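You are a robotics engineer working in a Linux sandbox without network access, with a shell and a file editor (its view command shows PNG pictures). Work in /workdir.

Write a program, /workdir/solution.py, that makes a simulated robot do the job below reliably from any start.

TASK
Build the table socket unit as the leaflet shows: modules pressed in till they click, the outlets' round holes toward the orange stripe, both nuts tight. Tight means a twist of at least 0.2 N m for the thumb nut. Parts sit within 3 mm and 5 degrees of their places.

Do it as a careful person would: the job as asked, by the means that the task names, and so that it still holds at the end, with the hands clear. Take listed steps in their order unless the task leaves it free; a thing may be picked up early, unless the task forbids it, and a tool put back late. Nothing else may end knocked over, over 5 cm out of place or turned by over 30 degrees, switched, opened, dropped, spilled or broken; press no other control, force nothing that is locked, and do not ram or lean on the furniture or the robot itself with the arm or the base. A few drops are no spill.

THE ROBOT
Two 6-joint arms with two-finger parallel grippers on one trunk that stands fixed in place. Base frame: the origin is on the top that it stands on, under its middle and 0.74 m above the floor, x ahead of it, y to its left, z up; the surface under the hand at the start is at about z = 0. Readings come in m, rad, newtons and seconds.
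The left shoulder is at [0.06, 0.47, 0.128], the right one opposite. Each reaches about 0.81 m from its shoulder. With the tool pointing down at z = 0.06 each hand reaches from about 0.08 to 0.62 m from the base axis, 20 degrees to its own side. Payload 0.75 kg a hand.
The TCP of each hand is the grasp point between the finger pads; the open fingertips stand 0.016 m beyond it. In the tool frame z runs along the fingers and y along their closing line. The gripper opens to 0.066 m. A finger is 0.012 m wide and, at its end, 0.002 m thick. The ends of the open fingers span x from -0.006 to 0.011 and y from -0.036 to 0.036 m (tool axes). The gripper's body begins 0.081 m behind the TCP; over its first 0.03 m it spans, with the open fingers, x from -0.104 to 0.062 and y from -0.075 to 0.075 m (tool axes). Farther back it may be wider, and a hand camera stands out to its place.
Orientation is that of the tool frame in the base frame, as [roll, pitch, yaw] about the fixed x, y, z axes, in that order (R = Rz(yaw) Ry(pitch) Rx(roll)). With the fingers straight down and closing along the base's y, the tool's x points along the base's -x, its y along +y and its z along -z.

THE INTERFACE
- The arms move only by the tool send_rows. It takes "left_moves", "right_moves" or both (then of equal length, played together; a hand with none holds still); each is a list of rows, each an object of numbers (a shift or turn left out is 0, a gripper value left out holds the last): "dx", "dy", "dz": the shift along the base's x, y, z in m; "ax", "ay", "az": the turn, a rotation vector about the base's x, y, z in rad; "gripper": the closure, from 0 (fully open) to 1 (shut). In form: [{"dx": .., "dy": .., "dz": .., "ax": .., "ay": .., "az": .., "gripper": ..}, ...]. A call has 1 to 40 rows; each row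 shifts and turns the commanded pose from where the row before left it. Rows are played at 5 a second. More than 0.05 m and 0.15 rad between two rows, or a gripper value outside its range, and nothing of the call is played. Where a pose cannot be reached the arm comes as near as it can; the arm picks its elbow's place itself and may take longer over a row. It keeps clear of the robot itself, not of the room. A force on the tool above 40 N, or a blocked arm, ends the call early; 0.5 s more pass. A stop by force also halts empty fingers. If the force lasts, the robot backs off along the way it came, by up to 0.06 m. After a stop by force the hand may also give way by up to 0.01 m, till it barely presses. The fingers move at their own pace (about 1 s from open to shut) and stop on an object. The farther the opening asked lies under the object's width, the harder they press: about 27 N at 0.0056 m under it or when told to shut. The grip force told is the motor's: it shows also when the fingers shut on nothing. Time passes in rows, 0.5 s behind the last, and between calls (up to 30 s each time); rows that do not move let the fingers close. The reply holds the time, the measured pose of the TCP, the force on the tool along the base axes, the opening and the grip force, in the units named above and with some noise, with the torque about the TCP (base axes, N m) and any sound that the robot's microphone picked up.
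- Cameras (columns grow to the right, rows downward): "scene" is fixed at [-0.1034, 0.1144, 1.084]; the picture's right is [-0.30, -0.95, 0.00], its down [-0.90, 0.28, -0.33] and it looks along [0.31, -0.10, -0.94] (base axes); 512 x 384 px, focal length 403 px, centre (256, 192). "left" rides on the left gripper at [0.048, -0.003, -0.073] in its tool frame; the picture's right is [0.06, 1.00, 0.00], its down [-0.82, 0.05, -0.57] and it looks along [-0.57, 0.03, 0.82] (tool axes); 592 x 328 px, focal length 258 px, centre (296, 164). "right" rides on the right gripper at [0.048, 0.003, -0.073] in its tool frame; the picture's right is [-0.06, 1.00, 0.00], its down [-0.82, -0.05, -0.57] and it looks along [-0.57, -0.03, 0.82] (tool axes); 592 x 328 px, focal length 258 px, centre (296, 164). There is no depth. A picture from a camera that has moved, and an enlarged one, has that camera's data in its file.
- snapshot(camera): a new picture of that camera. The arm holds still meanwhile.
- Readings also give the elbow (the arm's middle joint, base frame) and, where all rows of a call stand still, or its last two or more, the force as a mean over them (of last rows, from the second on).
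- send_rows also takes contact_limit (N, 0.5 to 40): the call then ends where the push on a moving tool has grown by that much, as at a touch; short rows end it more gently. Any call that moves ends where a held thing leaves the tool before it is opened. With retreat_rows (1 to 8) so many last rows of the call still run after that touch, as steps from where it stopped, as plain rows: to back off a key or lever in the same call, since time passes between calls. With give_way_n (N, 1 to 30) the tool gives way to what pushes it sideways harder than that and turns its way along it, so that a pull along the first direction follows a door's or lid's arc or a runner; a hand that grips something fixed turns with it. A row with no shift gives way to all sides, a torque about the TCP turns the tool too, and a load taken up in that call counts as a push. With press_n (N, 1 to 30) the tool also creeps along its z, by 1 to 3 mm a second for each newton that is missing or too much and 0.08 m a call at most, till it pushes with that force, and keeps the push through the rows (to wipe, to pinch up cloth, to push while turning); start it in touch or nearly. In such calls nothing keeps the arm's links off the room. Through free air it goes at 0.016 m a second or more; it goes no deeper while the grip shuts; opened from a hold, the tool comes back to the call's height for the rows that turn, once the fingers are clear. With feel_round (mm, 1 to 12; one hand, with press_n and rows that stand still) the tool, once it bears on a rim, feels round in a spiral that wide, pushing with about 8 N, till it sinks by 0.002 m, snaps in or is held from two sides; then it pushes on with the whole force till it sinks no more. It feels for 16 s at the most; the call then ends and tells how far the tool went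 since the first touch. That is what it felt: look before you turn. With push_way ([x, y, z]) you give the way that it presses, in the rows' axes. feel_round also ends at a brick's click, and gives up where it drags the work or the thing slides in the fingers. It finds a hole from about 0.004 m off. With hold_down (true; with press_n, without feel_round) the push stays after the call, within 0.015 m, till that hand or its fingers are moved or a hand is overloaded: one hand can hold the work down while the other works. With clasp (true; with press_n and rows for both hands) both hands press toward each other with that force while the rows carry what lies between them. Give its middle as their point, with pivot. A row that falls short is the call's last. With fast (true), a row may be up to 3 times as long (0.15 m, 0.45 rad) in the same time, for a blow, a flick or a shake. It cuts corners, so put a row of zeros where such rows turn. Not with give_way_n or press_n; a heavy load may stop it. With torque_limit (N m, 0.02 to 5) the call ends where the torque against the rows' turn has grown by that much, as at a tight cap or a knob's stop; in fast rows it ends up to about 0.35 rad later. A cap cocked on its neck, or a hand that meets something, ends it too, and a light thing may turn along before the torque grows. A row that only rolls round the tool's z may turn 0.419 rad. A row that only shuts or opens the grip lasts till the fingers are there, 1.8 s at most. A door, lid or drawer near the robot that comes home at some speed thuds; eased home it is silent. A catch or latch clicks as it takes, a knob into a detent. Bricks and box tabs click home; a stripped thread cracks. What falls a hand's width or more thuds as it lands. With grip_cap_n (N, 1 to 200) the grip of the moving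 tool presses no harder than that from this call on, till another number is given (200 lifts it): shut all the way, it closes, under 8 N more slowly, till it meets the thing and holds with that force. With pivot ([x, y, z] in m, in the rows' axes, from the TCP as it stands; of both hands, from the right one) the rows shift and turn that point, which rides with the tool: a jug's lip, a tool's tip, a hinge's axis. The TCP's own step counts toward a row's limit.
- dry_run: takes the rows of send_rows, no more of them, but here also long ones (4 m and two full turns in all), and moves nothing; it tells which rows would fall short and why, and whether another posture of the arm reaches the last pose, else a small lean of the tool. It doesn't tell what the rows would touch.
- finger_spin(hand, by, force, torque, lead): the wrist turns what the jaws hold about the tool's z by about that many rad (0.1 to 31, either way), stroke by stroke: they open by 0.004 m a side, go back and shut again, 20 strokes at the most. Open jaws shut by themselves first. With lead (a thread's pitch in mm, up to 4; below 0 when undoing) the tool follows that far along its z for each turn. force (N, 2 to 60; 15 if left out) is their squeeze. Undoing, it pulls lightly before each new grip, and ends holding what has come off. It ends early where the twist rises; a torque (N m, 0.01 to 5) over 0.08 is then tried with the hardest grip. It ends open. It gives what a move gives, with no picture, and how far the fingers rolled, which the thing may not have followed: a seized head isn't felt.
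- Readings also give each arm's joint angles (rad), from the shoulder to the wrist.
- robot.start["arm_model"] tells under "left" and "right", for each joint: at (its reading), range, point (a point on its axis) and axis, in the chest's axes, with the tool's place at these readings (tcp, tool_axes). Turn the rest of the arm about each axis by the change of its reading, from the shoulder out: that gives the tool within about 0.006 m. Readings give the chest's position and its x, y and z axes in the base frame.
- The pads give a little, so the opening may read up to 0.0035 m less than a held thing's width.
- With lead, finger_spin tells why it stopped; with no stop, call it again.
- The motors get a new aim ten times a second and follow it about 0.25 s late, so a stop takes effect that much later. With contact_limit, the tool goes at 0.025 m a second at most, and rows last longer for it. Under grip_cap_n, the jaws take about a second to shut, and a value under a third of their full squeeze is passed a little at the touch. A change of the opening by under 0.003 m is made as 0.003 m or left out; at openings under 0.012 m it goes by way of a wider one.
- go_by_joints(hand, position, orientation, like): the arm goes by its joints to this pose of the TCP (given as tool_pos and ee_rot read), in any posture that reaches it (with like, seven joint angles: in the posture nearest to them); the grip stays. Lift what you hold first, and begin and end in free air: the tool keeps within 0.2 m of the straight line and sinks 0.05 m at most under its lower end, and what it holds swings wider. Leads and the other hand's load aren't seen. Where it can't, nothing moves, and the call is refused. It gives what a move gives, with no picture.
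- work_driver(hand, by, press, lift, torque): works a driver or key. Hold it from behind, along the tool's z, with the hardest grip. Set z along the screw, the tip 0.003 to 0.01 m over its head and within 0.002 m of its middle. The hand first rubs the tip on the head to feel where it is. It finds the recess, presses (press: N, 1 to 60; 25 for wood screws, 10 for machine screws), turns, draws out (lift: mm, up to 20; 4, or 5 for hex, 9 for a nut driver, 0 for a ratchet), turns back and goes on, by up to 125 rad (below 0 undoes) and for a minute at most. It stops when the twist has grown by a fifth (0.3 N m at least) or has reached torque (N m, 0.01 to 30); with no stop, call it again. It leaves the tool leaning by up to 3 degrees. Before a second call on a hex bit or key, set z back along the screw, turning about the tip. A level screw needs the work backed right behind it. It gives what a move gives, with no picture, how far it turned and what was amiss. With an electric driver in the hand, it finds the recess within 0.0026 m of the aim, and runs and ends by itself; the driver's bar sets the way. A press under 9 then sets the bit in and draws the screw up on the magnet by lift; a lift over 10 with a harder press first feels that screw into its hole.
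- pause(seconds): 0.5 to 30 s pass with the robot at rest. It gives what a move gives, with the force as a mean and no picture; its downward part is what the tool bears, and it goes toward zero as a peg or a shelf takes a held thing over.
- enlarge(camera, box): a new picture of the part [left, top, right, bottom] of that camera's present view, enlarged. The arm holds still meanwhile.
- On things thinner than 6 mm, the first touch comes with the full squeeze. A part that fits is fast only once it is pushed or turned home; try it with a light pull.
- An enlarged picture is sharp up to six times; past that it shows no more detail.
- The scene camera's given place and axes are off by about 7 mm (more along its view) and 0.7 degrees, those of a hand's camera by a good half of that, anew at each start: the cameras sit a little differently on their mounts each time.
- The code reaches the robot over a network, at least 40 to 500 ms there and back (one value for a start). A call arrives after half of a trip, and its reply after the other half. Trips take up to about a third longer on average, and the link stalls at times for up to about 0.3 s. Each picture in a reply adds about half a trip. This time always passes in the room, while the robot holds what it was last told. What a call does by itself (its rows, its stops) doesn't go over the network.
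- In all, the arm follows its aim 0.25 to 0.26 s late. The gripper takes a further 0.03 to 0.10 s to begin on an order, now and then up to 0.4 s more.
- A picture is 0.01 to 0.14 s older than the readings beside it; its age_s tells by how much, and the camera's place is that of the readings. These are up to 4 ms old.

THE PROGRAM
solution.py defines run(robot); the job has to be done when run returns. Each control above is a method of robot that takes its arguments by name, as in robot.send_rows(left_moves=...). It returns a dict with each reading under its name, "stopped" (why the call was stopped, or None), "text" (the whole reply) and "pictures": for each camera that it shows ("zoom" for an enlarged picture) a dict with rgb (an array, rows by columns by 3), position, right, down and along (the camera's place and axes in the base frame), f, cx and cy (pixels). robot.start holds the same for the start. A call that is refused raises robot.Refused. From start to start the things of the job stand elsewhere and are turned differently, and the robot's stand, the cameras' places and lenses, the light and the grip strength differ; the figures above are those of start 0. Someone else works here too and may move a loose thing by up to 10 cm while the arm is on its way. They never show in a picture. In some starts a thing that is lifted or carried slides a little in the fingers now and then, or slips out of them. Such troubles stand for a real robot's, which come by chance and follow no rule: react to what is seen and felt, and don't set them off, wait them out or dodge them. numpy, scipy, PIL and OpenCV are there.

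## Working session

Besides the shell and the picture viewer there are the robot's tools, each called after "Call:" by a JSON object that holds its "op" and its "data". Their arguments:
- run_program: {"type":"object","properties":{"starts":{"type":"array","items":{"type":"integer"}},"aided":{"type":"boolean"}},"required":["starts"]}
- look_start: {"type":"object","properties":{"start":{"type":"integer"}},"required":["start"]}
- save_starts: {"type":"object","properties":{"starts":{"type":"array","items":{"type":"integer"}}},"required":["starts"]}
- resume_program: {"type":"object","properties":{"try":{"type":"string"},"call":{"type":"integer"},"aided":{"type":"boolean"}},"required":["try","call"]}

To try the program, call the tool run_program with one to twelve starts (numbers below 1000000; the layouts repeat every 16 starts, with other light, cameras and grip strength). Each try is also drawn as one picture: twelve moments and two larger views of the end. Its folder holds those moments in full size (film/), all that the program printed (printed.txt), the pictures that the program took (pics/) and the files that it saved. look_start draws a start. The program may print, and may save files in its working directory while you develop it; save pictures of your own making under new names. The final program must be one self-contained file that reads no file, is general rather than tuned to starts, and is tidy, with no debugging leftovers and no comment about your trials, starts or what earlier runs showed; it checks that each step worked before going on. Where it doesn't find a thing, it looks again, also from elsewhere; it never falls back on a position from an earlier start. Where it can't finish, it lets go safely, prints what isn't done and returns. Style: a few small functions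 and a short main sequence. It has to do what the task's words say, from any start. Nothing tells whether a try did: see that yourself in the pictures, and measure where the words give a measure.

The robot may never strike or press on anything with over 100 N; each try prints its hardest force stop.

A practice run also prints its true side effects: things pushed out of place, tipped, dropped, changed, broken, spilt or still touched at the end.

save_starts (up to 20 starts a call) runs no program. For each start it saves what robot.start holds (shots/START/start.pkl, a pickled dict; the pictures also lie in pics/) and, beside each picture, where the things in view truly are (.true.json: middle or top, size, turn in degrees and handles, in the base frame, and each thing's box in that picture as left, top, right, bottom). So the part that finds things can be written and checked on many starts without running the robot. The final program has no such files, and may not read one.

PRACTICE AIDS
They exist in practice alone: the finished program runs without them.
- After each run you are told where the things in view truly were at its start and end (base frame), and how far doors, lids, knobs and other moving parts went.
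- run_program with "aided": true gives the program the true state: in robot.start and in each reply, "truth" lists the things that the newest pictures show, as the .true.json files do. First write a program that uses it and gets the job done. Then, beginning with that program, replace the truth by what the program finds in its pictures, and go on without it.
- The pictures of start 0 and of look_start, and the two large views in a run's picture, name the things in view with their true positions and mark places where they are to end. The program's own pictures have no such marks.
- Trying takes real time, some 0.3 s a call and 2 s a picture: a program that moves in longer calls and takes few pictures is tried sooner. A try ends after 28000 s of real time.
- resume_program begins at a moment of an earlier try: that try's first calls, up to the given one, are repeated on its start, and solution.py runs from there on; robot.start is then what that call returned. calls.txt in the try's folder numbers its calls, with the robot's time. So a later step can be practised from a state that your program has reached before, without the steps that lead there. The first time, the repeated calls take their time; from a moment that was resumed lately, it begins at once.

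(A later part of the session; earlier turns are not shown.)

```bash
cd /workdir; wc -l src/*.py dev/e_ins.py; cat src/a_base.py src/b_shapes.py src/c_view.py
```

```text
   65 src/a_base.py
   83 src/b_shapes.py
  160 src/c_view.py
  131 src/d_arm.py
   24 src/e_calib.py
   49 src/f_parts.py
  138 src/g_bench.py
   80 src/h_handle.py
   26 src/y_dev.py
   35 dev/e_ins.py
  791 total
"""Builds the table socket unit: eight modules, the face plate and two thumb nuts.

Poses are 4 x 4 matrices in the base frame. A part's own frame lies in the middle of its top,
with z up. Every part is measured with the hand cameras right before it is taken or put in.
"""
from functools import cached_property
from itertools import product

import cv2
import numpy as np
from numpy import pi, radians
from numpy.linalg import inv, norm
from scipy.optimize import least_squares
from scipy.spatial.transform import Rotation

MM = 1e-3
RANDOM = np.random.default_rng(0)


class Trouble(Exception):
    """A step did not work out."""


# ---------------------------------------------------------------- poses

def shift(x=0.0, y=0.0, z=0.0):
    return pose_of([x, y, z, 0, 0, 0])


def turn(x=0.0, y=0.0, z=0.0):
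    return pose_of([0, 0, 0, x, y, z])


def pose_of(vector):
    """Pose, or stack of poses, from a shift and a rotation vector."""
    rows = np.array(vector, float).reshape(-1, 6)
    poses = np.tile(np.eye(4), (len(rows), 1, 1))
    poses[:, :3, :3], poses[:, :3, 3] = Rotation.from_rotvec(rows[:, 3:]).as_matrix(), rows[:, :3]
    return poses.reshape(np.shape(vector)[:-1] + (4, 4))


def vector_of(pose):
    return np.r_[pose[:3, 3], Rotation.from_matrix(pose[:3, :3]).as_rotvec()]


def step_between(start, end):
    """Shift and turn, in base axes, that lead from one pose to another."""
    return np.r_[end[:3, 3] - start[:3, 3], vector_of(end @ inv(start))[3:]]


def apply(pose, points):
    return points @ np.swapaxes(pose[..., :3, :3], -1, -2) + pose[..., None, :3, 3]


def spread(mm, degrees):
    """Uncertainty of a pose along and about its own axes."""
    return np.r_[np.ones(3) * mm * MM, np.ones(3) * radians(degrees)]


def tilt_of(pose):
    return np.arccos(np.clip(pose[2, 2], -1, 1))


DOWN = turn(y=pi)


# ---------------------------------------------------------------- the kit, in mm

BAYS = [(52 * (column - 1.5), 52 * (0.5 - row)) for row in range(2) for column in range(4)]
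LEAFLET = ["charger", "video", "network", "audio", "fuse", "outlet", "outlet", "outlet"]
STUDS = [-122, 122]
PITCH = 52 * MM
SEATED, STUD_TOP, PLATE_TOP = 10, 25, 5          # heights over the housing's top
EITHER, LIGHT, DARK = 0, 1, -1                   # an outline's inside against its outside


def outline(corners, inside=EITHER, step=4, closed=True):
    """Samples along a polygon: point, tangent (lighter side to its left), whether that counts."""
    corners, rows = np.array(corners, float), []
    for a, b in list(zip(corners, np.roll(corners, -1, 0)))[:None if closed else -1]:
        count = max(1, round(norm(b - a) / step))
        tangent = (b - a) / norm(b - a) * (inside or 1)
        rows += [[*(a + (b - a) * (k + 0.5) / count) * MM, *tangent, abs(inside)] for k in range(count)]
    return np.array(rows)


def rectangle(x, y, z, length, width, inside=EITHER, step=4):
    signs = [(-1, -1), (1, -1), (1, 1), (-1, 1)]
    return outline([(x + i * length / 2, y + j * width / 2, z) for i, j in signs], inside, step)


def circle(x, y, z, diameter, inside=EITHER, count=12):
    radius = diameter / 2 / np.cos(pi / count)
    angles = np.arange(count) * 2 * pi / count
    return outline([(x + radius * np.cos(a), y + radius * np.sin(a), z) for a in angles], inside, 99)


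def block(x, y, top, length, width, height):
    """A solid that hides what is behind it, as the map of the cube from -1 to 1 onto it."""
    return shift(x * MM, y * MM, (top - height / 2) * MM) @ np.diag([*np.r_[length, width, height] * MM / 2, 1])


class Shape:
    """The edges that a thing shows and the solids that it is made of."""

    def __init__(self, edges=(), solids=()):
        self.edges, self.solids = np.vstack([np.zeros((0, 7)), *edges]), list(solids)

    def at(self, pose):
        edges = np.c_[apply(pose, self.edges[:, :3]), self.edges[:, 3:6] @ pose[:3, :3].T, self.edges[:, 6]]
        return Shape([edges], [pose @ solid for solid in self.solids])

    def __add__(self, other):
        return Shape([self.edges, other.edges], self.solids + other.solids)


MARKS = {
    "charger": Shape(rectangle(0, y, 0, 13.5, 5.5, DARK, 3) for y in (-7.8, 7.8)),
    "video": Shape([rectangle(0, 0, 0, 19.5, 6.2, DARK, 2)]),
    "network": Shape(rectangle(0, y, 0, 12.6, 10.3, DARK, 3) for y in (-9, 9)),
    "audio": Shape([circle(0, 0, 0, 14, LIGHT, 16), circle(0, 0, 0, 6.5, DARK)]),
    "fuse": Shape([circle(0, 0, 0, 20.3, DARK, 24)]),
    "outlet": Shape([rectangle(x, 6.3, 0, 3.6, 10.6, DARK, 3) for x in (-6.3, 6.3)] + [circle(0, -9, 0, 8.4, DARK)]),
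}
CUBE = Shape([rectangle(0, 0, -0.5, 44, 44), rectangle(0, 0, -35.5, 44, 44, step=7)]
             + [outline([(x, y, -2), (x, y, -34)], step=6, closed=False) for x, y in product((-22, 22), repeat=2)],
             [block(0, 0, -0.7, 43.6, 43.6, 34.6)])
HOUSING = Shape([rectangle(0, 0, 0, 280, 125, DARK, 7), rectangle(0, -56, 0, 200, 8, LIGHT, 7)]
                + [rectangle(x, y, 0, 46, 46, DARK, 7) for x, y in BAYS]
                + [rectangle(x + side, y, -25.6, 4, 12, LIGHT) for x, y in BAYS for side in (-9, 9)],
                [block(0, y, -0.3, 280, width, 31) for y, width in ((-55.7, 13.4), (0, 6), (55.7, 13.4))]
                + [block(x, 0, -0.3, 39 if abs(x) > 100 else 6, 125, 31) for x in (-120.5, -52, 0, 52, 120.5)])
PLATE = Shape([rectangle(0, 0, 0, 280, 125, LIGHT, 7)] + [rectangle(x, y, 0, 46.5, 46.5, DARK, 7) for x, y in BAYS]
              + [circle(x, 0, 0, 8.7, DARK) for x in STUDS] + [rectangle(0, 0, 19, 100, 4, LIGHT, 7)],
              [block(0, 0, 18.7, 99.6, 3.6, 19)])
NUT = Shape([circle(0, 0, 0, 26.5, DARK, 24), circle(0, 0, -18, 26.5, DARK, 24)],
            [turn(z=a) @ block(0, 0, -0.3, 24, 9.9, 17.4) for a in np.arange(4) * pi / 4])


def fingertips(opening):
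    """The edges of the two fingers that the hand's camera sees, in the tool frame."""
    edges = []
    for side in (-1, 1):
        y = opening / MM / 2
        corners = [(14.9, y + 7.75, -9), (8.4, y + 1.5, 16), (8.4, y, 16), (-1.8, y, 16), (-12.2, y + 2.75, -9)]
        edges.append(outline(np.array(corners) * [1, side, 1], DARK * side, 1.5, closed=False))
    return Shape(edges)


# ---------------------------------------------------------------- seeing

DIRECTIONS = 16
FINGER_RIM = np.array([(-42, 10, -80), (-3, -0.8, 17), (9, -0.8, 17), (9, 2.5, 17), (22.5, 14, -30), (22.5, 90, -30),
                       (-42, 120, -80)]) * MM


class View:
    """A picture of a hand's camera, with its pose and the part that the fingers leave free."""

    def __init__(self, picture, camera, tool, opening):
        self.rgb, self.camera, self.tool = picture["rgb"], camera, tool
        self.focal, self.centre = picture["f"], np.array([picture["cx"], picture["cy"]]) - 0.5
        self.size = np.array(self.rgb.shape[1::-1])
        self.smooth = cv2.GaussianBlur(self.rgb.astype(np.float32), (0, 0), 0.8)
        self.free = np.zeros(self.rgb.shape[:2], np.uint8)
        self.free[3:-3, 3:-3] = 1
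        for side in (-1, 1) if opening is not None else ():
            rim = self.pixels(apply(tool, (FINGER_RIM + [0, opening / 2, 0]) * [1, side, 1]))
            cv2.fillPoly(self.free, [rim.astype(np.int32)], 0)

    @cached_property
    def distances(self):
        """Distance to the nearest edge for each direction: with its light side, then regardless."""
        image = np.sqrt(cv2.GaussianBlur(self.smooth, (0, 0), 0.7) + 4)
        slopes = [cv2.Sobel(image, cv2.CV_32F, *order) for order in ((1, 0), (0, 1))]
        channel = np.hypot(*slopes).argmax(2)[..., None]
        dx, dy = (np.take_along_axis(slope, channel, 2)[..., 0] for slope in slopes)
        edge = cv2.Canny((dx * 100).astype(np.int16), (dy * 100).astype(np.int16), 50, 90, L2gradient=True) > 0
        direction = np.arctan2(dy, dx) / (2 * pi) * DIRECTIONS
        near = [edge & (abs((direction - k + DIRECTIONS / 2) % DIRECTIONS - DIRECTIONS / 2) < 1)
                for k in range(DIRECTIONS)]
        maps = np.array([cv2.distanceTransform(np.uint8(~found), cv2.DIST_L2, 3) for found in near])
        return np.concatenate([maps, np.minimum(maps, np.roll(maps, DIRECTIONS // 2, 0))])

    def pixels(self, points):
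        local = apply(inv(self.camera), points)
        return local[..., :2] / np.maximum(local[..., 2:], MM) * self.focal + self.centre

    def on_level(self, pixels, height):
        """Where the rays through these pixels come down to a height."""
        rays = np.c_[(pixels - self.centre) / self.focal, np.ones(len(pixels))] @ self.camera[:3, :3].T
        return self.camera[:3, 3] + rays * (height - self.camera[2, 3]) / np.minimum(rays[:, 2:], -0.01)

    def index(self, pixels):
        column, row = np.moveaxis(np.clip(pixels + 0.5, 0, self.size - 1).astype(int), -1, 0)
        return row, column

    def project(self, poses, edges):
        """Pixels of edge samples, and their normals toward the lighter side."""
        local = inv(self.camera) @ poses
        points = apply(local, edges[:, :3])
        tangents = edges[:, 3:6] @ np.swapaxes(local[..., :3, :3], -1, -2)
        flat = points[..., :2] / np.maximum(points[..., 2:], MM)
        along = tangents[..., :2] - flat * tangents[..., 2:]
        return flat * self.focal + self.centre, along[..., ::-1] * [1, -1]

    def visible(self, pose, shape, solids=()):
        """The edge samples that neither the fingers, nor the thing itself, nor other solids hide."""
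        points = apply(pose, shape.edges[:, :3])
        seen = self.free[self.index(self.pixels(points))] > 0
        for solid in [pose @ own for own in shape.solids] + list(solids):
            eye = apply(inv(solid), self.camera[None, :3, 3])
            rays = apply(inv(solid), points) - eye + 1e-12
            low, high = np.sort([(-1 - eye) / rays, (1 - eye) / rays], 0)
            seen &= low.max(1) > np.minimum(high.min(1), 1)
        return shape.edges[seen]

    def mismatch(self, poses, edges, reach):
        """For each pose, how far the edges lie from like ones in the picture, from 0 to 1."""
        pixels, normals = self.project(poses, edges)
        direction = np.round(np.arctan2(normals[..., 1], normals[..., 0]) / (2 * pi) * DIRECTIONS).astype(int)
        where = self.index(pixels)
        distance = self.distances[(direction % DIRECTIONS + DIRECTIONS * (edges[:, 6] == 0), *where)]
        return (np.where(self.free[where], np.minimum(distance / reach, 1), 0.7).sum(-1) + 1) / (len(edges) + 1)

    def match(self, pose, edges, reach):
        """The picture's edge next to each sample: its pixel, its normal and whether there is one."""
        pixels, normals = self.project(pose, edges)
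        normals /= norm(normals, axis=1, keepdims=True) + 1e-12
        offsets = np.arange(-reach - 1, reach + 1.1, 0.25)
        line = np.float32(pixels[:, None] + offsets[:, None] * normals[:, None])
        colours = cv2.remap(self.smooth, line[..., 0], line[..., 1], cv2.INTER_LINEAR, borderMode=cv2.BORDER_REPLICATE)
        slope, offsets = colours[:, 4:] - colours[:, :-4], offsets[2:-2]
        rising = slope.max(2) + slope.min(2) >= 0
        strength = norm(slope, axis=2) * (rising | (edges[:, 6:] == 0))
        best = (strength * np.exp(-0.5 * (offsets / reach) ** 2)).argmax(1)
        weight = np.exp(-0.5 * (offsets - offsets[best, None]) ** 2) * strength ** 4 + 1e-9
        offset = (weight * offsets).sum(1) / weight.sum(1)
        found = (strength[np.arange(len(best)), best] > 4) & (abs(offsets[best]) < reach)
        return pixels + offset[:, None] * normals, normals, found


def search(view, shape, guess, sigma, solids=(), rounds=12, count=300):
    """Cross-entropy search for the pose, near a guess, at which a shape's edges meet the picture's."""
    mean, covariance = np.zeros(6), np.diag(sigma ** 2)
    scale = view.focal / norm(guess[:3, 3] - view.camera[:3, 3])
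    for reach in np.geomspace(np.clip(2 * scale * sigma[:3].max(), 4, 16), 2.5, rounds):
        edges = view.visible(guess @ pose_of(mean), shape, solids)
        if len(edges) < 8:
            break
        tries = RANDOM.multivariate_normal(mean, covariance, count)
        tries[0] = mean
        cost = view.mismatch(guess @ pose_of(tries), edges[::1 + len(edges) // 250], reach)
        best = tries[np.argsort(cost + 0.002 * ((tries / sigma) ** 2).sum(1))[:count // 10]]
        moved, mean = best.mean(0) - mean, best.mean(0)
        covariance = 1.2 * np.cov(best.T) + 0.15 * np.outer(moved, moved) + 0.1 * covariance
    return guess @ pose_of(mean)


def refine(view, shape, pose, guess, sigma, solids=()):
    """Fits a pose to a fraction of a pixel. Its score is about the share of the edges that were found."""
    offset, score = vector_of(inv(guess) @ pose) / sigma, 0.0
    for reach in (4, 3, 2, 2):
        edges = view.visible(pose, shape, solids)
        if len(edges) < 8:
            return pose, 0.0
        pixels, normals, found = view.match(pose, edges, reach)

        def misses(x):
            miss = ((view.project(guess @ pose_of(x * sigma), edges)[0] - pixels) * normals).sum(1)[found]
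            return np.r_[np.sign(miss) * np.sqrt(np.log1p((5 * miss / reach) ** 2)), x]

        result = least_squares(misses, offset, max_nfev=20)
        offset, score = result.x, (abs(result.fun[:-6]) < 1.4).sum() / (len(edges) + 0.05 * len(shape.edges))
        pose = guess @ pose_of(offset * sigma)
    return pose, score


def fit(view, shape, guess, sigma, solids=()):
    return refine(view, shape, search(view, shape, guess, sigma, solids), guess, sigma, solids)


def best_fit(view, shape, guesses, sigma, solids=()):
    return max((fit(view, shape, guess, sigma, solids) for guess in guesses), key=lambda found: found[1])


def fit_grid(view, shape, guess, solids=()):
    """Fits the housing or the plate, and makes sure that it is neither a bay off nor the wrong way round."""
    sigma = spread(10, 4)
    pose, _ = fit(view, shape, guess, sigma, solids)
    others = [pose @ pose_of([x, y, 0, 0, 0, a]) for x, y, a in product((0, -PITCH, PITCH), (0, -PITCH, PITCH), (0, pi))]
    others.sort(key=lambda other: view.mismatch(other, view.visible(other, shape, solids), 3))
    return max((refine(view, shape, other, other, sigma, solids) for other in [pose] + others[:4]),
               key=lambda found: found[1])


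def scan(view, shape, height):
    """Level poses of a large flat shape anywhere in the work area, the likeliest first."""
    edges = shape.edges[abs(shape.edges[:, 2]) < MM][::3]
    grid = np.mgrid[0.1:0.53:0.012, -0.24:0.25:0.012, height:1:1, 0:1, 0:1, 0:2 * pi:0.12].reshape(6, -1).T
    reach = 0.01 * view.focal / apply(inv(view.camera), grid[:, :3])[:, 2:].clip(0.1)
    parts = np.array_split(np.arange(len(grid)), 40)
    cost = np.concatenate([view.mismatch(pose_of(grid[part]), edges, reach[part]) for part in parts])
    for _ in range(12):
        best = grid[cost.argmin()]
        cost[norm((grid - best) / [0.04, 0.04, 1, 1, 1, 0.3], axis=1) < 1] = 1
        yield pose_of(best)
```

```bash
cd /workdir; cat src/d_arm.py src/e_calib.py src/f_parts.py
```

```text
# ---------------------------------------------------------------- moving

JOINT_LOW = np.array([-2.9, -1.5, 0.3, -2.9, 0.3, -2.9])
JOINT_HIGH = np.array([2.9, 1.35, 2.8, 2.9, 2.1, 2.9])
JOINT_LAG = np.array([2.5, 13, 9.5, 2, 4, 4]) * 1e-3      # how far friction keeps a joint behind its command
ELBOW_CRANK = 0.196                                       # the upper arm's angle to the line shoulder - elbow
HAND_CORNERS = np.array([*product((-104, -20, 62), (-75, 0, 75), (-81, -111)), (75, 0, -60), (0, 0, -200)]) * MM
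WALL_Y, WORK_TOP, MAST_RADIUS, CARRY_HEIGHT = -0.59, 0.06, 0.04, 0.125
LEANS = radians([0, 8, -8, 15, -15, 22, -22, 29, -29, 36, -36])
FULL_OPENING, FINGERTIPS = 66 * MM, shift(x=3.3 * MM, z=16 * MM)
ROW_KEYS = ("dx", "dy", "dz", "ax", "ay", "az")


def camera_pose(picture):
    pose = shift(*picture["position"])
    pose[:3, :3] = Rotation.from_matrix(np.array([picture[k] for k in ("right", "down", "along")]).T).as_matrix()
    return pose


class Arm:
    """One arm with its gripper and camera. Poses in and out are true ones, not the motors' readings."""

    def __init__(self, robot, side):
        self.robot, self.side, self.outward = robot, side, 1 if side == "left" else -1
        model = robot.start["arm_model"][side]
        joints = np.array([*np.array(model["point"])[[1, 3, 5]], model["tcp"]]) + robot.start["chest position"]
        self.shoulder, self.links = joints[0], norm(np.diff(joints, axis=0), axis=1)
        self.zero, self.lag, self.leaflet = np.zeros(6), np.zeros(6), (0.5, 0.0)
        self.read(robot.start)
        self.mount = self.rough_mount = inv(self.pose) @ camera_pose(robot.start["pictures"][side])

    def forward(self, q):
        upper, fore, hand = self.links
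        return (shift(*self.shoulder) @ turn(z=q[0]) @ turn(y=q[1]) @ shift(z=upper) @ turn(y=q[2])
                @ pose_of([0, 0, fore, 0, 0, q[3]]) @ turn(y=q[4]) @ pose_of([0, 0, hand, 0, 0, q[5]]))

    def inverse(self, pose):
        """Joint angles for a tool pose, with the elbow up; the arm stretched where it is too far."""
        upper, fore, hand = self.links
        x, y, z = wrist = pose[:3, 3] - hand * pose[:3, 2] - self.shoulder
        elbow = np.arccos(np.clip((wrist @ wrist - upper ** 2 - fore ** 2) / (2 * upper * fore), -1, 1))
        waist = np.arctan2(y, x)
        shoulder = np.arctan2(np.hypot(x, y), z) - np.arctan2(fore * np.sin(elbow), upper + fore * np.cos(elbow))
        rest = inv(turn(z=waist) @ turn(y=shoulder + elbow)) @ pose
        return np.array([waist, shoulder, elbow, np.arctan2(rest[1, 2], rest[0, 2]), tilt_of(rest),
                         np.arctan2(rest[2, 1], -rest[2, 0])])

    def wall_room(self, q):
        """Room between the wall and the elbow, which swings back when the hand works near the shoulder."""
        behind = self.links[0] * np.sin(ELBOW_CRANK - q[1]) + 0.02
        return self.shoulder[1] - behind * np.sin(q[0]) - 0.05 * np.cos(q[0]) - WALL_Y

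    def strain(self, pose):
        """How cramped a tool pose is: 0 with room all round, 1 at a joint's end or against something."""
        q, (x, y, z) = self.inverse(pose), apply(pose, HAND_CORNERS).T
        gaps = [self.wall_room(q), y.min() - WALL_Y, z.min() - WORK_TOP, np.hypot(x, y).min() - MAST_RADIUS,
                np.maximum(self.leaflet[0] + 0.7 * z - x, abs(y - self.leaflet[1]) - 0.3).min()]
        room = np.r_[np.minimum(q - JOINT_LOW, JOINT_HIGH - q) / 0.25, np.array(gaps) / 0.02]
        return (np.maximum(1 - room, 0) ** 2).sum()

    def aim(self, point, distance, lean=None, roll=0.0):
        """A pose with the fingers pointing at a point; if no lean is given, the least that is easy."""
        if lean is None:
            poses = [self.aim(point, distance, lean, roll) for lean in LEANS]
            return poses[np.argmin([self.strain(pose) + lean ** 2 for pose, lean in zip(poses, LEANS)])]
        outward = np.arctan2(*(point - self.shoulder)[1::-1])
        return shift(*point) @ turn(z=outward) @ turn(y=pi - lean) @ pose_of([0, 0, -distance, 0, 0, roll])

    def overlook(self, x, aside, z, lean):
        """A pose over this arm's side of the table with the camera looking ahead."""
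        return shift(x, aside * self.outward, z) @ turn(y=pi - lean)

    def read(self, reply):
        pose = shift(*reply[self.side + "_tool_pos"])
        pose[:3, :3] = Rotation.from_euler("xyz", reply[self.side + "_ee_rot"]).as_matrix()
        self.q, self.opening = self.inverse(pose), reply[self.side + "_width"]
        self.force = np.array(reply[self.side + "_ft_force"])
        return reply

    @property
    def pose(self):
        return self.forward(self.q + self.zero)

    def look(self, at_fingers=False):
        picture = self.robot.snapshot(camera=self.side)["pictures"][self.side]
        return View(picture, self.pose @ self.mount, self.pose, None if at_fingers else self.opening)

    def send(self, rows, **options):
        return self.read(self.robot.send_rows(**{self.side + "_moves": rows}, **options))

    def follow(self, path, rest=1, **options):
        """Goes through true joint angles, each command leading its joint by the friction's lag."""
        start, lag = self.q, self.lag
        previous, command, rows = start, self.forward(start + lag), []
        for q in np.array(path) - self.zero:
            lag = np.where(abs(q - previous) > 3e-4, np.sign(q - previous) * JOINT_LAG, lag)
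            step = step_between(command, self.forward(q + lag))
            count = int(max(norm(step[:3]) / 0.049, norm(step[3:]) / 0.148)) + 1
            rows += [dict(zip(ROW_KEYS, (step / count).tolist()))] * count
            previous, command = q, self.forward(q + lag)
        rows += [{}] * rest
        for first in range(0, len(rows), 40):
            reply = self.send(rows[first:first + 40], **options)
            if reply["stopped"]:
                break
        self.lag = np.zeros(6) if reply["stopped"] else np.clip(previous + lag - self.q, -JOINT_LAG, JOINT_LAG)
        return reply

    def line(self, goal, speed=0.1, **options):
        """Moves the tool in a straight line."""
        start = self.pose
        step = vector_of(inv(start) @ goal)
        count = int(max(norm(step[:3]) / speed, norm(step[3:]) / 0.5) * 5) + 1
        return self.follow([self.inverse(start @ pose_of(step * k / count)) for k in range(1, count + 1)], **options)

    def swing(self, goal):
        """Goes up to the carrying height, across by the joints and down to a pose."""
        start, end = self.q + self.zero, self.inverse(goal)
        count = int(max(abs(end - start).max() / 0.11, norm(step_between(self.pose, goal)[:3]) / 0.035)) + 1
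        path = []
        for pose in map(self.forward, np.linspace(start, end, count + 1)):
            pose = shift(z=max(0, CARRY_HEIGHT - pose[2, 3])) @ pose
            while self.wall_room(self.inverse(pose)) < 0.01:
                pose = shift(x=2 * MM) @ pose
            path.append(self.inverse(pose))
        return self.follow(path + [end], rest=2)

    def grip(self, opening, **options):
        return self.send([{"gripper": float(np.clip(1 - opening / FULL_OPENING, 0, 1))}], **options)


def calibrate(sightings, housing):
    """Finds the joints' zeros and the cameras' aim from views of the housing; gives the housing's pose.

    A sighting is an arm, its joint readings and the housing's pose in the frame of its camera.
    """
    arms = list(dict.fromkeys(arm for arm, _, _ in sightings))
    sigma = np.r_[radians([1, 1.5, 1.5, 3, 3, 3]), spread(0.3, 0.4)]

    def unpack(x):
        return {arm: (own[:6], FINGERTIPS @ pose_of(own[6:]) @ inv(FINGERTIPS) @ arm.rough_mount)
                for arm, own in zip(arms, x[6:].reshape(-1, 12) * sigma)}

    def misses(x):
        models, pose = unpack(x), housing @ pose_of(x[:6] * spread(10, 3))
        errors = [vector_of(inv(pose) @ arm.forward(q + models[arm][0]) @ models[arm][1] @ seen) / spread(0.7, 0.25)
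                  for arm, q, seen in sightings]
        return np.r_[np.arcsinh(np.ravel(errors)), x[6:]]

    x = least_squares(misses, np.zeros(6 + 12 * len(arms))).x
    for arm, model in unpack(x).items():
        arm.zero, arm.mount = model
    return housing @ pose_of(x[:6] * spread(10, 3))


# ---------------------------------------------------------------- finding the small parts

HUES = {"fuse": (0, 14), "video": (50, 16), "network": (145, 35), "charger": (225, 25), "audio": (265, 28)}
SYMMETRY = {"outlet": 1, "charger": 2, "video": 2, "network": 2, "fuse": 4, "audio": 4, "plate": 2, "nut": 12}
TOP_HEIGHT = {**dict.fromkeys(MARKS, 0.045), "nut": 0.027, "plate": 0.024, "housing": 0.047}
SHAPES = {**{kind: CUBE + marks + marks for kind, marks in MARKS.items()}, "nut": NUT, "plate": PLATE}
MAP_X, MAP_Y = np.mgrid[0.04:0.57:0.002, -0.56:0.56:0.002]


def disc(radius):
    return cv2.getStructuringElement(cv2.MORPH_ELLIPSE, (2 * radius + 1,) * 2)


def spots(view, kind):
    """Places in a view that look like a kind of part, the likeliest first."""
    points = np.dstack([MAP_X, MAP_Y, np.full_like(MAP_X, TOP_HEIGHT[kind] - 0.006)])
    pixels = np.float32(view.pixels(points))
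    free = view.free[view.index(pixels)] > 0
    top_view = cv2.remap(view.smooth, pixels[..., 0], pixels[..., 1], cv2.INTER_LINEAR)
    hue, saturation, value = cv2.split(cv2.cvtColor(top_view, cv2.COLOR_RGB2HSV))
    if kind == "nut":
        around = cv2.morphologyEx(value * free, cv2.MORPH_CLOSE, disc(13))
        likeness = cv2.blur(np.float32(free & (value < 0.5 * around) & (saturation < 0.6)), (11, 11))
    elif kind == "outlet":
        light = top_view.min(2) * free
        around = cv2.morphologyEx(light, cv2.MORPH_CLOSE, disc(4))
        white = cv2.blur(np.float32((saturation < 0.35) & (light > 0.7 * np.percentile(light[free], 80))), (17, 17))
        likeness = (6 * cv2.blur(np.float32(free & (light < 0.65 * around)), (15, 15))).clip(0, 1) * white
    else:
        middle, width = HUES[kind]
        coloured = (abs((hue - middle + 180) % 360 - 180) < width) & (saturation > 0.4) & (value > 50)
        likeness = cv2.blur(np.float32(free & coloured), (21, 21))
    likeness = cv2.GaussianBlur(likeness, (0, 0), 3)
    peaks = (likeness == cv2.dilate(likeness, disc(12))) & (likeness > 0.25)
    return [np.r_[point[:2], TOP_HEIGHT[kind]] for point in points[peaks][np.argsort(-likeness[peaks])]]


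def fit_part(view, kind, point, solids=()):
    """The pose and score of a roughly upright module or nut near a point."""
    shape, sigma = SHAPES[kind], spread([5, 5, 4], [9, 9, 8])
    grid = np.mgrid[-0.009:0.01:0.003, -0.009:0.01:0.003, 0:1, 0:1, 0:1, 0:2 * pi / SYMMETRY[kind]:pi / 18]
    poses = shift(*point) @ pose_of(grid.reshape(6, 49, -1).T)
    reach = 0.005 * view.focal / norm(point - view.camera[:3, 3])
    cost = view.mismatch(poses, shape.edges[shape.edges[:, 2] > -MM], reach)
    pose, _ = best_fit(view, shape, [poses[k, cost[k].argmin()] for k in np.argsort(cost.min(1))[:3]], sigma, solids)
    turned = [pose @ turn(z=k * pi / 2) for k in range(max(1, 4 // SYMMETRY[kind]))]
    return max((refine(view, shape, guess, guess, sigma, solids) for guess in turned), key=lambda found: found[1])
```

```bash
cd /workdir; cat src/g_bench.py src/h_handle.py src/y_dev.py dev/e_ins.py; cat dev/core.py; cat dev/build.sh
```

```text
# ---------------------------------------------------------------- what is where

GOOD = 0.7                                                # the score from which a fit is believed
SURVEY = [(0.23, 0.29, 0.24, -0.35), (0.33, 0.18, 0.25, -0.1), (0.33, 0.38, 0.25, -0.25)]   # x, |y|, z, lean
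CALIBRATION = [(0.03, 0.14, 0.1, 1.1), (0.02, 0.12, 0.5, 0), (0.06, 0.12, 0.05, -1.2), (0, 0.11, 0.4, 2.4)]


def gap(points, solids):
    """The least distance from points to solids."""
    return min((norm(np.maximum(abs(apply(inv(solid), points)) - 1, 0) * norm(solid[:3, :3], axis=0), axis=1).min()
                for solid in solids), default=1.0)


def footprint(pose, top):
    return pose @ block(0, 0, top, 280, 125, 80)


class Bench:
    """The two arms and what is known of the kit."""

    def __init__(self, robot):
        self.robot, self.arms = robot, [Arm(robot, side) for side in ("left", "right")]
        self.housing = self.plate = None
        self.fitted = []          # kind and pose in the housing's frame of what is built in
        self.loose = []           # kind, pose and score of the modules and nuts lying about

    @property
    def unit(self):
        """The shape of the housing with all that is built into it."""
        return sum((SHAPES[kind].at(place) for kind, place in self.fitted), HOUSING)

    def obstacles(self, but=None):
        solids = [footprint(self.housing, SEATED if self.fitted else 0)]
        solids += [footprint(self.plate, 0)] if self.plate is not None and self.plate is not but else []
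        return solids + [pose @ solid for kind, pose, _ in self.loose if pose is not but
                         for solid in SHAPES[kind].solids]

    def move(self, arm, goal):
        """Brings one arm to a pose, with the other one out of its way."""
        for other in self.arms:
            if other is not arm and abs(other.pose[1, 3]) < 0.33 and other.pose[1, 3] * other.outward < 1:
                if abs(other.pose[1, 3] - goal[1, 3]) < 0.42 or other.pose[1, 3] * other.outward < 0.1:
                    other.swing(other.overlook(*SURVEY[-1]))
        if arm.swing(goal)["stopped"]:
            raise Trouble("an arm was stopped on its way")

    def view_from(self, arm, goal):
        self.move(arm, goal)
        return arm.look()

    def nearest_arm(self, point):
        return min(self.arms, key=lambda arm: norm(arm.shoulder - point))

    def find_flat(self, arm, kind):
        """Looks over the middle of the table for the housing or the plate; gives its pose and the view."""
        shape = self.unit if kind == "housing" else PLATE
        for x, y, lean in ((0.18, 0.05, -0.15), (0.28, 0.08, -0.1), (0.22, 0.18, -0.2), (0.14, 0.1, -0.2)):
            view = self.view_from(arm, arm.overlook(x, y, 0.24, lean))
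            for guess in scan(view, shape, TOP_HEIGHT[kind]):
                pose, score = fit_grid(view, shape, guess)
                if score > GOOD:
                    return pose, view
        raise Trouble(f"the {kind} is not to be seen")

    def find_fingers(self, arm):
        """Corrects the camera's place on the hand by where it sees the fingertips."""
        for place in SURVEY[::-1] * 2:
            self.move(arm, arm.overlook(*place))
            view = arm.look(at_fingers=True)
            tool, score = best_fit(view, fingertips(arm.opening), [view.tool] * 4, spread(3, 0.3))
            if score > 0.75:
                arm.mount = arm.rough_mount = inv(tool) @ view.camera
                return
        raise Trouble(f"the {arm.side} camera does not show the fingertips")

    def get_bearings(self):
        """Calibrates both arms on the housing, and finds the plate."""
        for arm in self.arms:
            arm.grip(FULL_OPENING)
            self.find_fingers(arm)
        sightings = []
        for arm in self.arms:
            self.housing, view = self.find_flat(arm, "housing")
            own = [(arm, arm.q, inv(view.camera) @ self.housing)]
            for aside, distance, lean, roll in CALIBRATION:
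                point = self.housing[:3, 3] + [0, aside * arm.outward, -0.01]
                view = self.view_from(arm, arm.aim(point, distance, lean, -roll * arm.outward))
                pose, score = fit_grid(view, self.unit, self.housing)
                if score > GOOD:
                    own.append((arm, arm.q, inv(view.camera) @ pose))
            sightings += own
            self.housing = calibrate(sightings, self.housing)
        self.plate, _ = self.find_flat(self.arms[1], "plate")
        for arm in self.arms:
            arm.leaflet = self.plate[:2, 3] + [0.08, 0]

    def note_parts(self, view, kinds, near=None):
        """Adds the parts that a view shows to the loose ones; of two in one place the likelier stays."""
        taken = [footprint(pose, 40) for pose in (self.housing, self.plate) if pose is not None]
        leaflet = self.arms[0].leaflet
        for kind in kinds:
            for point in spots(view, kind):
                if (gap(point[None], taken) < 0.008 or near is not None and norm(point - near) > 0.13
                        or point[0] > leaflet[0] + 0.01 and abs(point[1] - leaflet[1]) < 0.25):
                    continue
                pose, score = fit_part(view, kind, point)
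                rivals = [part for part in self.loose if norm((part[1] - pose)[:2, 3]) < 0.033]
                if score > GOOD and all(score > rival[2] for rival in rivals):
                    self.loose = [part for part in self.loose if not any(part is rival for rival in rivals)]
                    self.loose.append((kind, pose, score))

    def survey(self):
        self.loose = []
        for arm in self.arms[::-1]:
            for place in SURVEY:
                self.note_parts(self.view_from(arm, arm.overlook(*place)), [*MARKS, "nut"])

    def forget(self, pose):
        self.loose = [part for part in self.loose if part[1] is not pose]

    def find(self, kind, wanted_at):
        """The pose of a loose part from close by; the table is searched anew where it isn't as noted."""
        for _ in range(3):
            noted = sorted((pose for name, pose, _ in self.loose if name == kind),
                           key=lambda pose: norm(pose[:3, 3] - wanted_at))
            for pose in noted:
                arm = self.nearest_arm(pose[:3, 3])
                view = self.view_from(arm, arm.aim(pose[:3, 3], 0.075))
                self.forget(pose)
                others = list(self.loose)
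                self.note_parts(view, [kind], pose[:3, 3])
                fresh = [part[1] for part in self.loose if not any(part is other for other in others)]
                if fresh:
                    return min(fresh, key=lambda new: norm((new - pose)[:3, 3]))
            self.survey()
        raise Trouble(f"no loose {kind} is to be seen")


# ---------------------------------------------------------------- taking a part

PAD = shift(x=3 * MM, z=11 * MM)                          # where the fingers bear on a part
GRIP_LEVEL = {**dict.fromkeys(MARKS, -7 * MM), "nut": -7 * MM, "plate": 9 * MM}
GRIP_WIDTH = {**dict.fromkeys(MARKS, 45 * MM), "nut": 27 * MM, "plate": 4 * MM}
FINGER_POINTS = np.array([(x, side * y, z) for side in (-1, 1) for y, z, xs in
                          ((1, 16, (-2, 8)), (6, -4, (-10, 14)), (11, -24, (-18, 20))) for x in xs]) * MM


def places_for(kind, place):
    """The poses, in the housing's frame, that count as one and the same place."""
    return [place @ turn(z=2 * pi * k / SYMMETRY[kind]) for k in range(SYMMETRY[kind])]


def crowding(tool, opening, solids):
    points = FINGER_POINTS + np.outer(np.sign(FINGER_POINTS[:, 1]), [0, opening / 2, 0])
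    return max(0, 1 - gap(apply(tool, points), solids) / 0.006) ** 2


def plan_grasp(bench, kind, pose, places):
    """The arm, and the tool's pose in the part's frame, that take a part and bring it in with most room."""
    solids, options = bench.obstacles(but=pose), []
    for arm, yaw, lean in product(bench.arms, np.arange(0, 2 * pi, pi if kind == "plate" else pi / 2), LEANS):
        grasp = pose_of([0, 0, GRIP_LEVEL[kind], 0, 0, yaw]) @ turn(y=pi + lean) @ inv(PAD)
        cost = arm.strain(pose @ grasp) + arm.strain(pose @ grasp @ shift(z=-0.045)) + lean ** 2
        if cost < 5:
            cost += crowding(pose @ grasp, GRIP_WIDTH[kind] + 0.014, solids)
            cost += min(placing_strain(arm, bench.housing @ place, grasp) for place in places)
            options.append((cost, arm, grasp))
    if not options:
        raise Trouble(f"the {kind} lies out of reach")
    return min(options, key=lambda option: option[0])


def placing_strain(arm, target, grasp):
    return arm.strain(target @ grasp) + arm.strain(target @ shift(z=0.04) @ grasp)


def in_hand(view, kind, held):
    """The pose of the part between the fingers, in the tool frame."""
    pose, score = best_fit(view, SHAPES[kind], [view.tool @ held] * 2, spread(3, 5))
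    if score < 0.6:
        raise Trouble(f"the {kind} is not in the hand as it should be")
    return inv(view.tool) @ pose


def take(bench, arm, kind, pose, grasp):
    """Picks up a part and gives its pose in the tool frame."""
    view = bench.view_from(arm, pose @ grasp @ shift(z=-0.045))
    bench.forget(pose)
    pose, score = best_fit(view, SHAPES[kind], [pose] * 3, spread(4, 4))
    if score < 0.6:
        raise Trouble(f"the {kind} is no longer where it was")
    arm.grip(GRIP_WIDTH[kind] + 0.014)
    arm.line(pose @ grasp @ shift(z=-0.02))
    arm.line(pose @ grasp, speed=0.05)
    arm.grip(0)
    arm.line(shift(z=0.04) @ arm.pose)
    if abs(arm.opening - GRIP_WIDTH[kind] + 0.001) > 0.004:
        raise Trouble(f"the fingers missed the {kind}")
    return in_hand(arm.look(), kind, inv(grasp))


def line_up(bench, arm, kind, held, place, tolerance=0.4 * MM, tries=5):
    """Brings the held part to a pose in the housing's frame, measuring both in each picture."""
    for attempt in range(tries + 1):
        view = arm.look()
        held = in_hand(view, kind, held)
        solids = [view.tool @ held @ solid for solid in SHAPES[kind].solids]
        housing, score = fit(view, bench.unit, bench.housing, spread(2, 0.5), solids)
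        if score < 0.55:
            raise Trouble("the housing is no longer where it was")
        bench.housing = housing
        error = vector_of(inv(housing @ place) @ view.tool @ held)
        log("   line_up", show(pose_of(error)), "score", round(score, 2), "held", show(held @ inv(DOWN))[:3])
        if norm(error[:2]) < tolerance and abs(error[2]) < 1.5 * MM and norm(error[3:]) < radians(0.6) or attempt == tries:
            return held
        arm.line(housing @ place @ inv(held), speed=0.03)

import pickle as _pk
np.set_printoptions(precision=2,suppress=True,linewidth=200)
_LOGF=[None]; _CLOCK=[0]; _VIEWS=[]
def show(T): v=vector_of(T); return np.r_[v[:3]*1e3,np.degrees(v[3:])]
def log(*a):
    if _LOGF[0]: print(f'[{_CLOCK[0]:.0f}]',*a,file=_LOGF[0],flush=True)
class Spy:
    def __init__(s,robot):
        s._r=robot; s.start=robot.start; s.Refused=robot.Refused; _LOGF[0]=open('log.txt','w'); s.n=0; s.calls=open('replies.txt','w'); s.truth={}
    def __getattr__(s,name):
        def f(**kw):
            r=getattr(s._r,name)(**kw); s.n+=1; _CLOCK[0]=r.get('clock',_CLOCK[0]); s.last=r
            print('##',s.n,name,{k:(len(v) if 'moves' in k else v) for k,v in kw.items()},file=s.calls)
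            print(r['text'],file=s.calls,flush=True)
            extra=[l for l in r['text'].split('\n') if l and not l.startswith(('left_','right_','clock','chest'))]
            if name not in('snapshot','enlarge') and extra: log('  #',s.n,name,' | '.join(extra)[:400])
            return r
        return f
_look=Arm.look
def _spy_look(self,at_fingers=False):
    v=_look(self,at_fingers)
    if _LOGF[0]:
        _VIEWS.append(dict(n=self.robot.n,side=self.side,camera=v.camera,tool=v.tool,opening=self.opening,q=self.q,f=v.focal,png=cv2.imencode('.png',v.rgb)[1]))
        with open('views.pkl','ab') as f: _pk.dump(_VIEWS.pop(),f)
    return v
Arm.look=_spy_look
def run(robot):
    robot=Spy(robot); bench=Bench(robot)
    bench.get_bearings(); bench.survey()
    log('housing',show(bench.housing),[np.degrees(a.zero) for a in bench.arms])
    for k,p,s in bench.loose: log(k,show(p),round(s,2))
    for idx in (1,0):
        kind=LEAFLET[idx]; place=shift(*np.r_[BAYS[idx],SEATED]*MM); places=places_for(kind,place)
        pose=bench.find(kind,bench.housing[:3,3])
        cost,arm,grasp=plan_grasp(bench,kind,pose,places); log(kind,'plan',cost,arm.side,show(inv(DOWN)@grasp))
        held=take(bench,arm,kind,pose,grasp); log('held',show(held@grasp),arm.opening)
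        place=min(places,key=lambda p:placing_strain(arm,bench.housing@p,inv(held)))
        bench.move(arm,bench.housing@place@shift(z=.045)@inv(held))
        def rep(tag): log(tag,show(inv(bench.housing@place)@arm.pose@held),arm.force)
        for off,mode in (((0,0),0),((1,0),0),((0,1),0),((-1.7,0),0),((0,-1.7),0),((2,2),1),((0,0),2)):
            held=line_up(bench,arm,kind,held,place@shift(off[0]*MM,off[1]*MM,.030)); rep(f'--- off {off} mode {mode}')
            if mode==1:
                r=arm.send([{}]*2,press_n=8,feel_round=4,push_way=(-bench.housing[:3,2]).tolist()); rep('felt')
            else:
                for k in range(4):
                    d=-bench.housing[:3,2]*.004; arm.send([dict(zip(ROW_KEYS,d.tolist())),{},{}]); rep('down')
            v=arm.look(); held=in_hand(v,kind,held); rep('seen')
            if mode==2: break
            arm.lag[:]=0; arm.line(bench.housing@place@shift(z=.036)@inv(held),speed=.04)
        arm.grip(.052); arm.lag[:]=0; arm.line(shift(z=.03)@arm.pose); v=arm.look()
        T,s=best_fit(v,SHAPES[kind],[bench.housing@place@shift(z=z) for z in (0,.005,.012)],spread(3,2),[footprint(bench.housing,0)]); log('released',show(inv(bench.housing@place)@T),s)
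        arm.grip(0)
        tip=T@inv(held); tip[:3,3]=0; tip=shift(*T[:3,3])@tip@inv(FINGERTIPS)
        arm.line(shift(z=.004)@tip)
        for f in (5,10,15,20,25,30):
            r=arm.send([{}]*6,press_n=f,push_way=(-bench.housing[:3,2]).tolist()); log('press',f,show(inv(bench.housing@place)@arm.pose@FINGERTIPS)[:3],arm.force)
            if 'click' in r['text']: break
        arm.lag[:]=0; arm.line(shift(z=.05)@tip); arm.grip(FULL_OPENING); v=arm.look()
        bench.housing,s=fit(v,bench.unit,bench.housing,spread(3,1),[T@CUBE.solids[0]]); log('housing',show(bench.housing),s)
        T,s=best_fit(v,SHAPES[kind],[bench.housing@place@shift(z=z) for z in (0,.005,.012)],spread(3,2),[footprint(bench.housing,0)]); log('pressed',show(inv(bench.housing@place)@T),s)
        bench.fitted.append((kind,place))
import glob,os,pickle,sys
for f in sorted(glob.glob('/workdir/src/[a-y]_*.py')): exec(compile(open(f).read(),f,'exec'))
class Fake:
    def __init__(s,start): s.start=start
def draw(v,T,shape,solids=(),sc=2,col=(0,0,255),im=None,mask=True):
    if im is None:
        rgb=v.rgb.copy()
        im=cv2.resize(rgb,None,fx=sc,fy=sc,interpolation=cv2.INTER_CUBIC)[...,::-1].copy()
        if mask:
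            cs,_=cv2.findContours(cv2.resize(v.free,None,fx=sc,fy=sc,interpolation=0),cv2.RETR_LIST,cv2.CHAIN_APPROX_SIMPLE); cv2.drawContours(im,cs,-1,(255,0,255),1)
    if shape is not None:
        e=v.visible(T,shape,solids)
        if len(e):
            px,n,ok=v.match(T,e,2); u=v.project(T,e)[0]; ok&=norm(px-u,axis=1)<1
            for p,o in zip(u,ok): cv2.circle(im,tuple(np.round((p+.5)*sc-.5).astype(int).tolist()),1,(0,255,0) if o else col,-1)
    return im
def tile(ims,cols,out,labels=None):
    h=max(i.shape[0] for i in ims); w=max(i.shape[1] for i in ims); C=np.zeros((-(-len(ims)//cols)*h,cols*w,3),np.uint8)
    for k,i in enumerate(ims):
        y,x=k//cols*h,k%cols*w; C[y:y+i.shape[0],x:x+i.shape[1]]=i
        if labels: cv2.putText(C,str(labels[k]),(x+3,y+i.shape[0]-6),0,.5,(0,255,255),1)
    cv2.imwrite(out,C)
np.set_printoptions(precision=2,suppress=True,linewidth=170)

def load(d):
    D=pickle.load(open(d+'/data.pkl','rb')); arms={h:Arm(Fake(D['start']),h) for h in ('left','right')}
    for s in D['shots']: s['pic']=dict(s['pic'],rgb=cv2.imdecode(s['pic']['rgb'],1))
    return D,arms
def view(arms,s,mask=True):
    a=arms[s['side']]; a.q=s['q']; a.opening=s['opening']
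    return View(s['pic'],a.pose@a.mount,a.pose,a.opening if mask else None)
def prep(d,verbose=False):
    D,arms=load(d); sight=[]; H=None
    for h in arms:
        S=[s for s in D['shots'] if s['side']==h]
        a=arms[h]; r=[]
        for s in S[:2]:
            v=view(arms,s,False); T,sc=best_fit(v,fingertips(a.opening),[a.pose]*3,spread(3,.3)); r.append((sc,inv(T)@v.camera))
        a.rough_mount=a.mount=max(r,key=lambda x:x[0])[1]
        v=view(arms,S[3]); n=0
        for g in ([] if H is None else [H])+list(scan(v,HOUSING,.047)):
            T,sc=fit_grid(v,HOUSING,g); n+=1
            if sc>.7: break
        log=[n,round(sc,2)]
        sight.append((a,a.q,inv(v.camera)@T)); H=calibrate(sight,T)
        for s in S[4:9]:
            v=view(arms,s); T,sc=fit_grid(v,HOUSING,H); log.append((round(norm(show(inv(H)@T)[:3])),round(sc,2)))
            sight.append((a,a.q,inv(v.camera)@T)); H=calibrate(sight,H)
        if verbose: print('  ',h,str(log).replace('np.float64',''))
    return D,arms,H
def cal(d):
    if not os.path.exists(d+'/cal2.pkl'):
        D,arms,H=prep(d); pickle.dump(({h:(a.zero,a.mount) for h,a in arms.items()},H),open(d+'/cal2.pkl','wb'))
    D,arms=load(d); c,H=pickle.load(open(d+'/cal2.pkl','rb'))
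    for h,a in arms.items(): a.zero,a.mount=c[h]
    return D,arms,H
#!/bin/bash
# usage: build.sh [experiment file]
cd /workdir; cat src/[a-y]_*.py ${1:-src/z_main.py} > solution.py; python -m py_compile solution.py
```

```bash
cd /workdir; grep -v "^\[[0-9]*\]   #" runs/012_start1/log.txt | sed -n '/off (0, -1.7)/,/off (0, 0) mode 2/p' | head -30 | cut -c1-200; grep "first touch" runs/012_start1/log.txt | cut -c1-250; tail -25 runs/012_start1/replies.txt | cut -c1-300
```

```text
[174] --- off (0, -1.7) mode 0 [ 0.17 -0.32 30.88  0.11  0.23 -0.68] [-0.4 -0.9 -2.3]
[175] down [ 0.99  0.18 31.07  0.23  0.07 -0.73] [ 0.2 -1.4 -0.4]
[176] down [ 2.43  2.06 30.34  0.6  -0.54 -0.79] [ 1.3 -3.1 -0.2]
[178] down [ 2.73  2.04 28.43  0.66 -0.77 -0.8 ] [ 0.4 -2.   0.4]
[179] down [ 3.15  2.43 26.82  0.9  -1.05 -0.82] [ 0.7 -1.3  3.8]
[179] seen [ 3.08  3.56 27.26 -1.43 -1.67 -0.3 ] [ 0.7 -1.3  3.8]
[180]    line_up [-2.78 -2.88  2.89  2.26  0.9  -0.64] score 0.79 held [-1.94 -0.32  3.7 ]
[182]    line_up [-3.71  0.45 -0.7  -0.32  0.55  0.08] score 0.68 held [-2.03 -0.37  3.84]
[183]    line_up [ 2.39  1.7  -0.47  0.13 -0.29 -0.07] score 0.69 held [-1.94 -0.34  3.71]
[185]    line_up [-2.11 -1.08 -3.37 -0.41  0.86  0.06] score 0.72 held [-2.08 -0.38  3.9 ]
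[186]    line_up [ 1.78 -0.68 -0.53 -0.06  0.07 -0.04] score 0.73 held [-2.01 -0.36  3.8 ]
[187]    line_up [-0.15  0.78  1.7   0.04 -0.4   0.05] score 0.66 held [-1.94 -0.35  3.71]
[187] --- off (2, 2) mode 1 [ 1.85  2.78 31.7   0.04 -0.4   0.05] [ 2.5 -4.   0. ]
[197] felt [-1.29 -1.49  9.99  0.93 -1.91 -0.69] [-0.6  1.1 -1.3]
[197] seen [-1.16 -1.32 10.65  2.44 -1.7  -0.33] [-0.6  1.1 -1.3]
[199]    line_up [-0.25  0.72  3.88 -0.65  0.04 -0.03] score 0.72 held [-2.09 -0.27  3.55]
[200]    line_up [ 0.08  0.71 -0.46 -0.04 -0.37  0.39] score 0.73 held [-2.06 -0.29  3.47]
[202]    line_up [ 0.33 -1.88 -2.26 -0.06  0.75 -0.61] score 0.75 held [-2.1  -0.28  3.55]
[203]    line_up [-1.27 -0.38 -4.27 -0.11  0.32  0.08] score 0.72 held [-2.12 -0.27  3.56]
[205]    line_up [-0.15  0.18 -0.46  0.14 -0.3   0.35] score 0.74 held [-2.02 -0.31  3.42]
[205] --- off (0, 0) mode 2 [-0.15  0.18 29.54  0.14 -0.3   0.35] [ 0.7 -0.3 -2.2]
[322] --- off (0, -1.7) mode 0 [-0.17 -1.78 26.46 -0.01  0.14 -0.83] [-2.3 -5.2 -0.1]
[323] down [-1.2  -0.48 26.49  0.17  0.47 -0.79] [0.3 1.1 0.3]
[324] down [-0.44  1.54 24.38  0.12  0.53 -1.05] [-1.5 -4.1  6.6]
[326] down [-0.54  1.54 24.38  0.01  0.54 -1.12] [-3.6 -9.3 10.9]
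[327] down [-0.56  1.54 23.9   0.03  0.76 -1.18] [-3.4 -9.8 14.8]
[327] seen [ 0.68  1.52 24.69  0.06  0.15 -0.52] [-3.4 -9.8 14.8]
[328]    line_up [-3.52 -1.42 -0.43 -0.72  0.83  0.17] score 0.61 held [-3.11  0.14  4.45]
[330]    line_up [-0.39 -1.34 -4.64  0.76 -0.13 -1.46] score 0.62 held [-3.19  0.1   4.53]
[331]    line_up [-0.07 -2.73 -3.83 -0.33 -0.81  0.4 ] score 0.62 held [-2.78  0.06  3.82]
[197]   # 144 send_rows left joints allow a turn about the tool's z of: [0.873, -5.061] | the left tool went since the first touch: [-0.0041, 0.0032, -0.0169] | stopped in row 2 (left hand): it sank and bears again, or is held from two sides; the com
[354]   # 283 send_rows right joints allow a turn about the tool's z of: [3.491, -2.443] | the right tool went since the first touch: [0.0056, 0.0005, -0.0003]
## 284 snapshot {'camera': 'right'}
taken
## 285 send_rows {'right_moves': 4}
clock: 355.5
left_tool_pos: [0.3271, 0.3766, 0.2526]
left_ee_rot: [-3.127, -0.274, -3.09]
left_ft_force: [-0.6, -0.6, 0.6]
left_wrist_torque: [-0.01, 0.02, -0.01]
left_width: 0.066
left_gripper_force: 0.0
left_joint angles: [0.267, -0.087, 0.0, 1.616, 0.103, 1.869, 0.337]
left_elbow: [0.0922, 0.4611, 0.4321]
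right_tool_pos: [0.302, 0.091, 0.0848]
right_ee_rot: [3.117, 0.417, -1.656]
right_ft_force: [0.5, -0.5, 0.2]
right_wrist_torque: [0.14, -0.02, -0.06]
right_width: 0.044
right_gripper_force: 24.8
right_joint angles: [1.108, 0.71, 0.0, 1.026, 0.201, 1.033, -0.454]
right_elbow: [0.167, -0.255, 0.3168]
right joints allow a turn about the tool's z of: [3.491, -2.618]
chest position: [0.0001, 0.0, 0.1279]
chest axes: [[1.0, 0.0, 0.0], [0.0, 1.0, 0.0], [0.0, 0.0, 1.0]]
## 286 snapshot {'camera': 'right'}
taken
```

```bash
cd /workdir; sed -n 108,116p runs/012_start1/calls.txt | cut -c1-400; grep -n -A3 "first touch" runs/012_start1/replies.txt | cut -c1-600; ls runs; cat dev/base.py | head -60
```

```text
108 159.8 s send_rows
109 159.8 s snapshot
110 161.3 s send_rows
111 162.5 s send_rows
112 163.7 s send_rows
113 164.9 s send_rows
114 165.0 s snapshot
115 166.6 s send_rows
116 166.7 s snapshot
1979:the left tool went since the first touch: [-0.0041, 0.0032, -0.0169]
1980-chest position: [0.0001, 0.0, 0.1279]
1981-chest axes: [[1.0, 0.0, 0.0], [0.0, 1.0, 0.0], [0.0, 0.0, 1.0]]
1982-stopped in row 2 (left hand): it sank and bears again, or is held from two sides; the commanded pose is now the measured one
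--
3973:the right tool went since the first touch: [0.0056, 0.0005, -0.0003]
3974-chest position: [0.0001, 0.0, 0.1279]
3975-chest axes: [[1.0, 0.0, 0.0001], [0.0, 1.0, 0.0], [-0.0001, 0.0, 1.0]]
3976-## 284 snapshot {'camera': 'right'}
002_start1
003_start0
004_start1
005_start1
006_start1
007_start1
007_start8
008_start0
009_start1
010_start16
010_start17
011_start32
011_start33
011_start35
011_start36
011_start38
011_start39
011_start41
011_start45
012_start1
import numpy as np, pickle, time
from scipy.spatial.transform import Rotation as Rot
LOG=[]
def call(robot,name,**kw):
    t=time.time()
    r=getattr(robot,name)(**kw)
    LOG.append((name,kw,r,time.time()-t))
    return r
def pose(r,h):
    return np.array(r[h+'_tool_pos']),Rot.from_euler('xyz',r[h+'_ee_rot'])
def down(yaw=0,tilt=0):
    return Rot.from_euler('z',yaw)*Rot.from_euler('y',np.pi+tilt)
def rows(d,rv,n=None,g=None,step=0.04):
    d=np.array(d,float);rv=np.array(rv,float)
    n=n or int(max(1,np.ceil(np.linalg.norm(d)/step),np.ceil(np.linalg.norm(rv)/0.14)))
    row=dict(zip(('dx','dy','dz','ax','ay','az'),map(float,np.r_[d,rv]/n)))
    if g is not None: row['gripper']=g
    return [row]*n
def last(): return [l[2] for l in LOG if 'left_tool_pos' in l[2]][-1]
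def goto(robot,h,p,R,**kw):
    r=last() if LOG else robot.start
    p0,R0=pose(r,h)
    r=call(robot,'send_rows',**{h+'_moves':rows(p-p0,(R*R0.inv()).as_rotvec())},**kw)
    p1,R1=pose(r,h)
    print('goto',h,np.round(p,4),'err mm',np.round((p1-p)*1e3,1),'deg',np.round(np.degrees((R1*R.inv()).as_rotvec()),2),r['stopped'],r[h+'_ft_force'],list(r.get('pictures',{})),round(LOG[-1][3],1),r['clock'])
    return r
def save(): pickle.dump(LOG,open('log.pkl','wb'))
```

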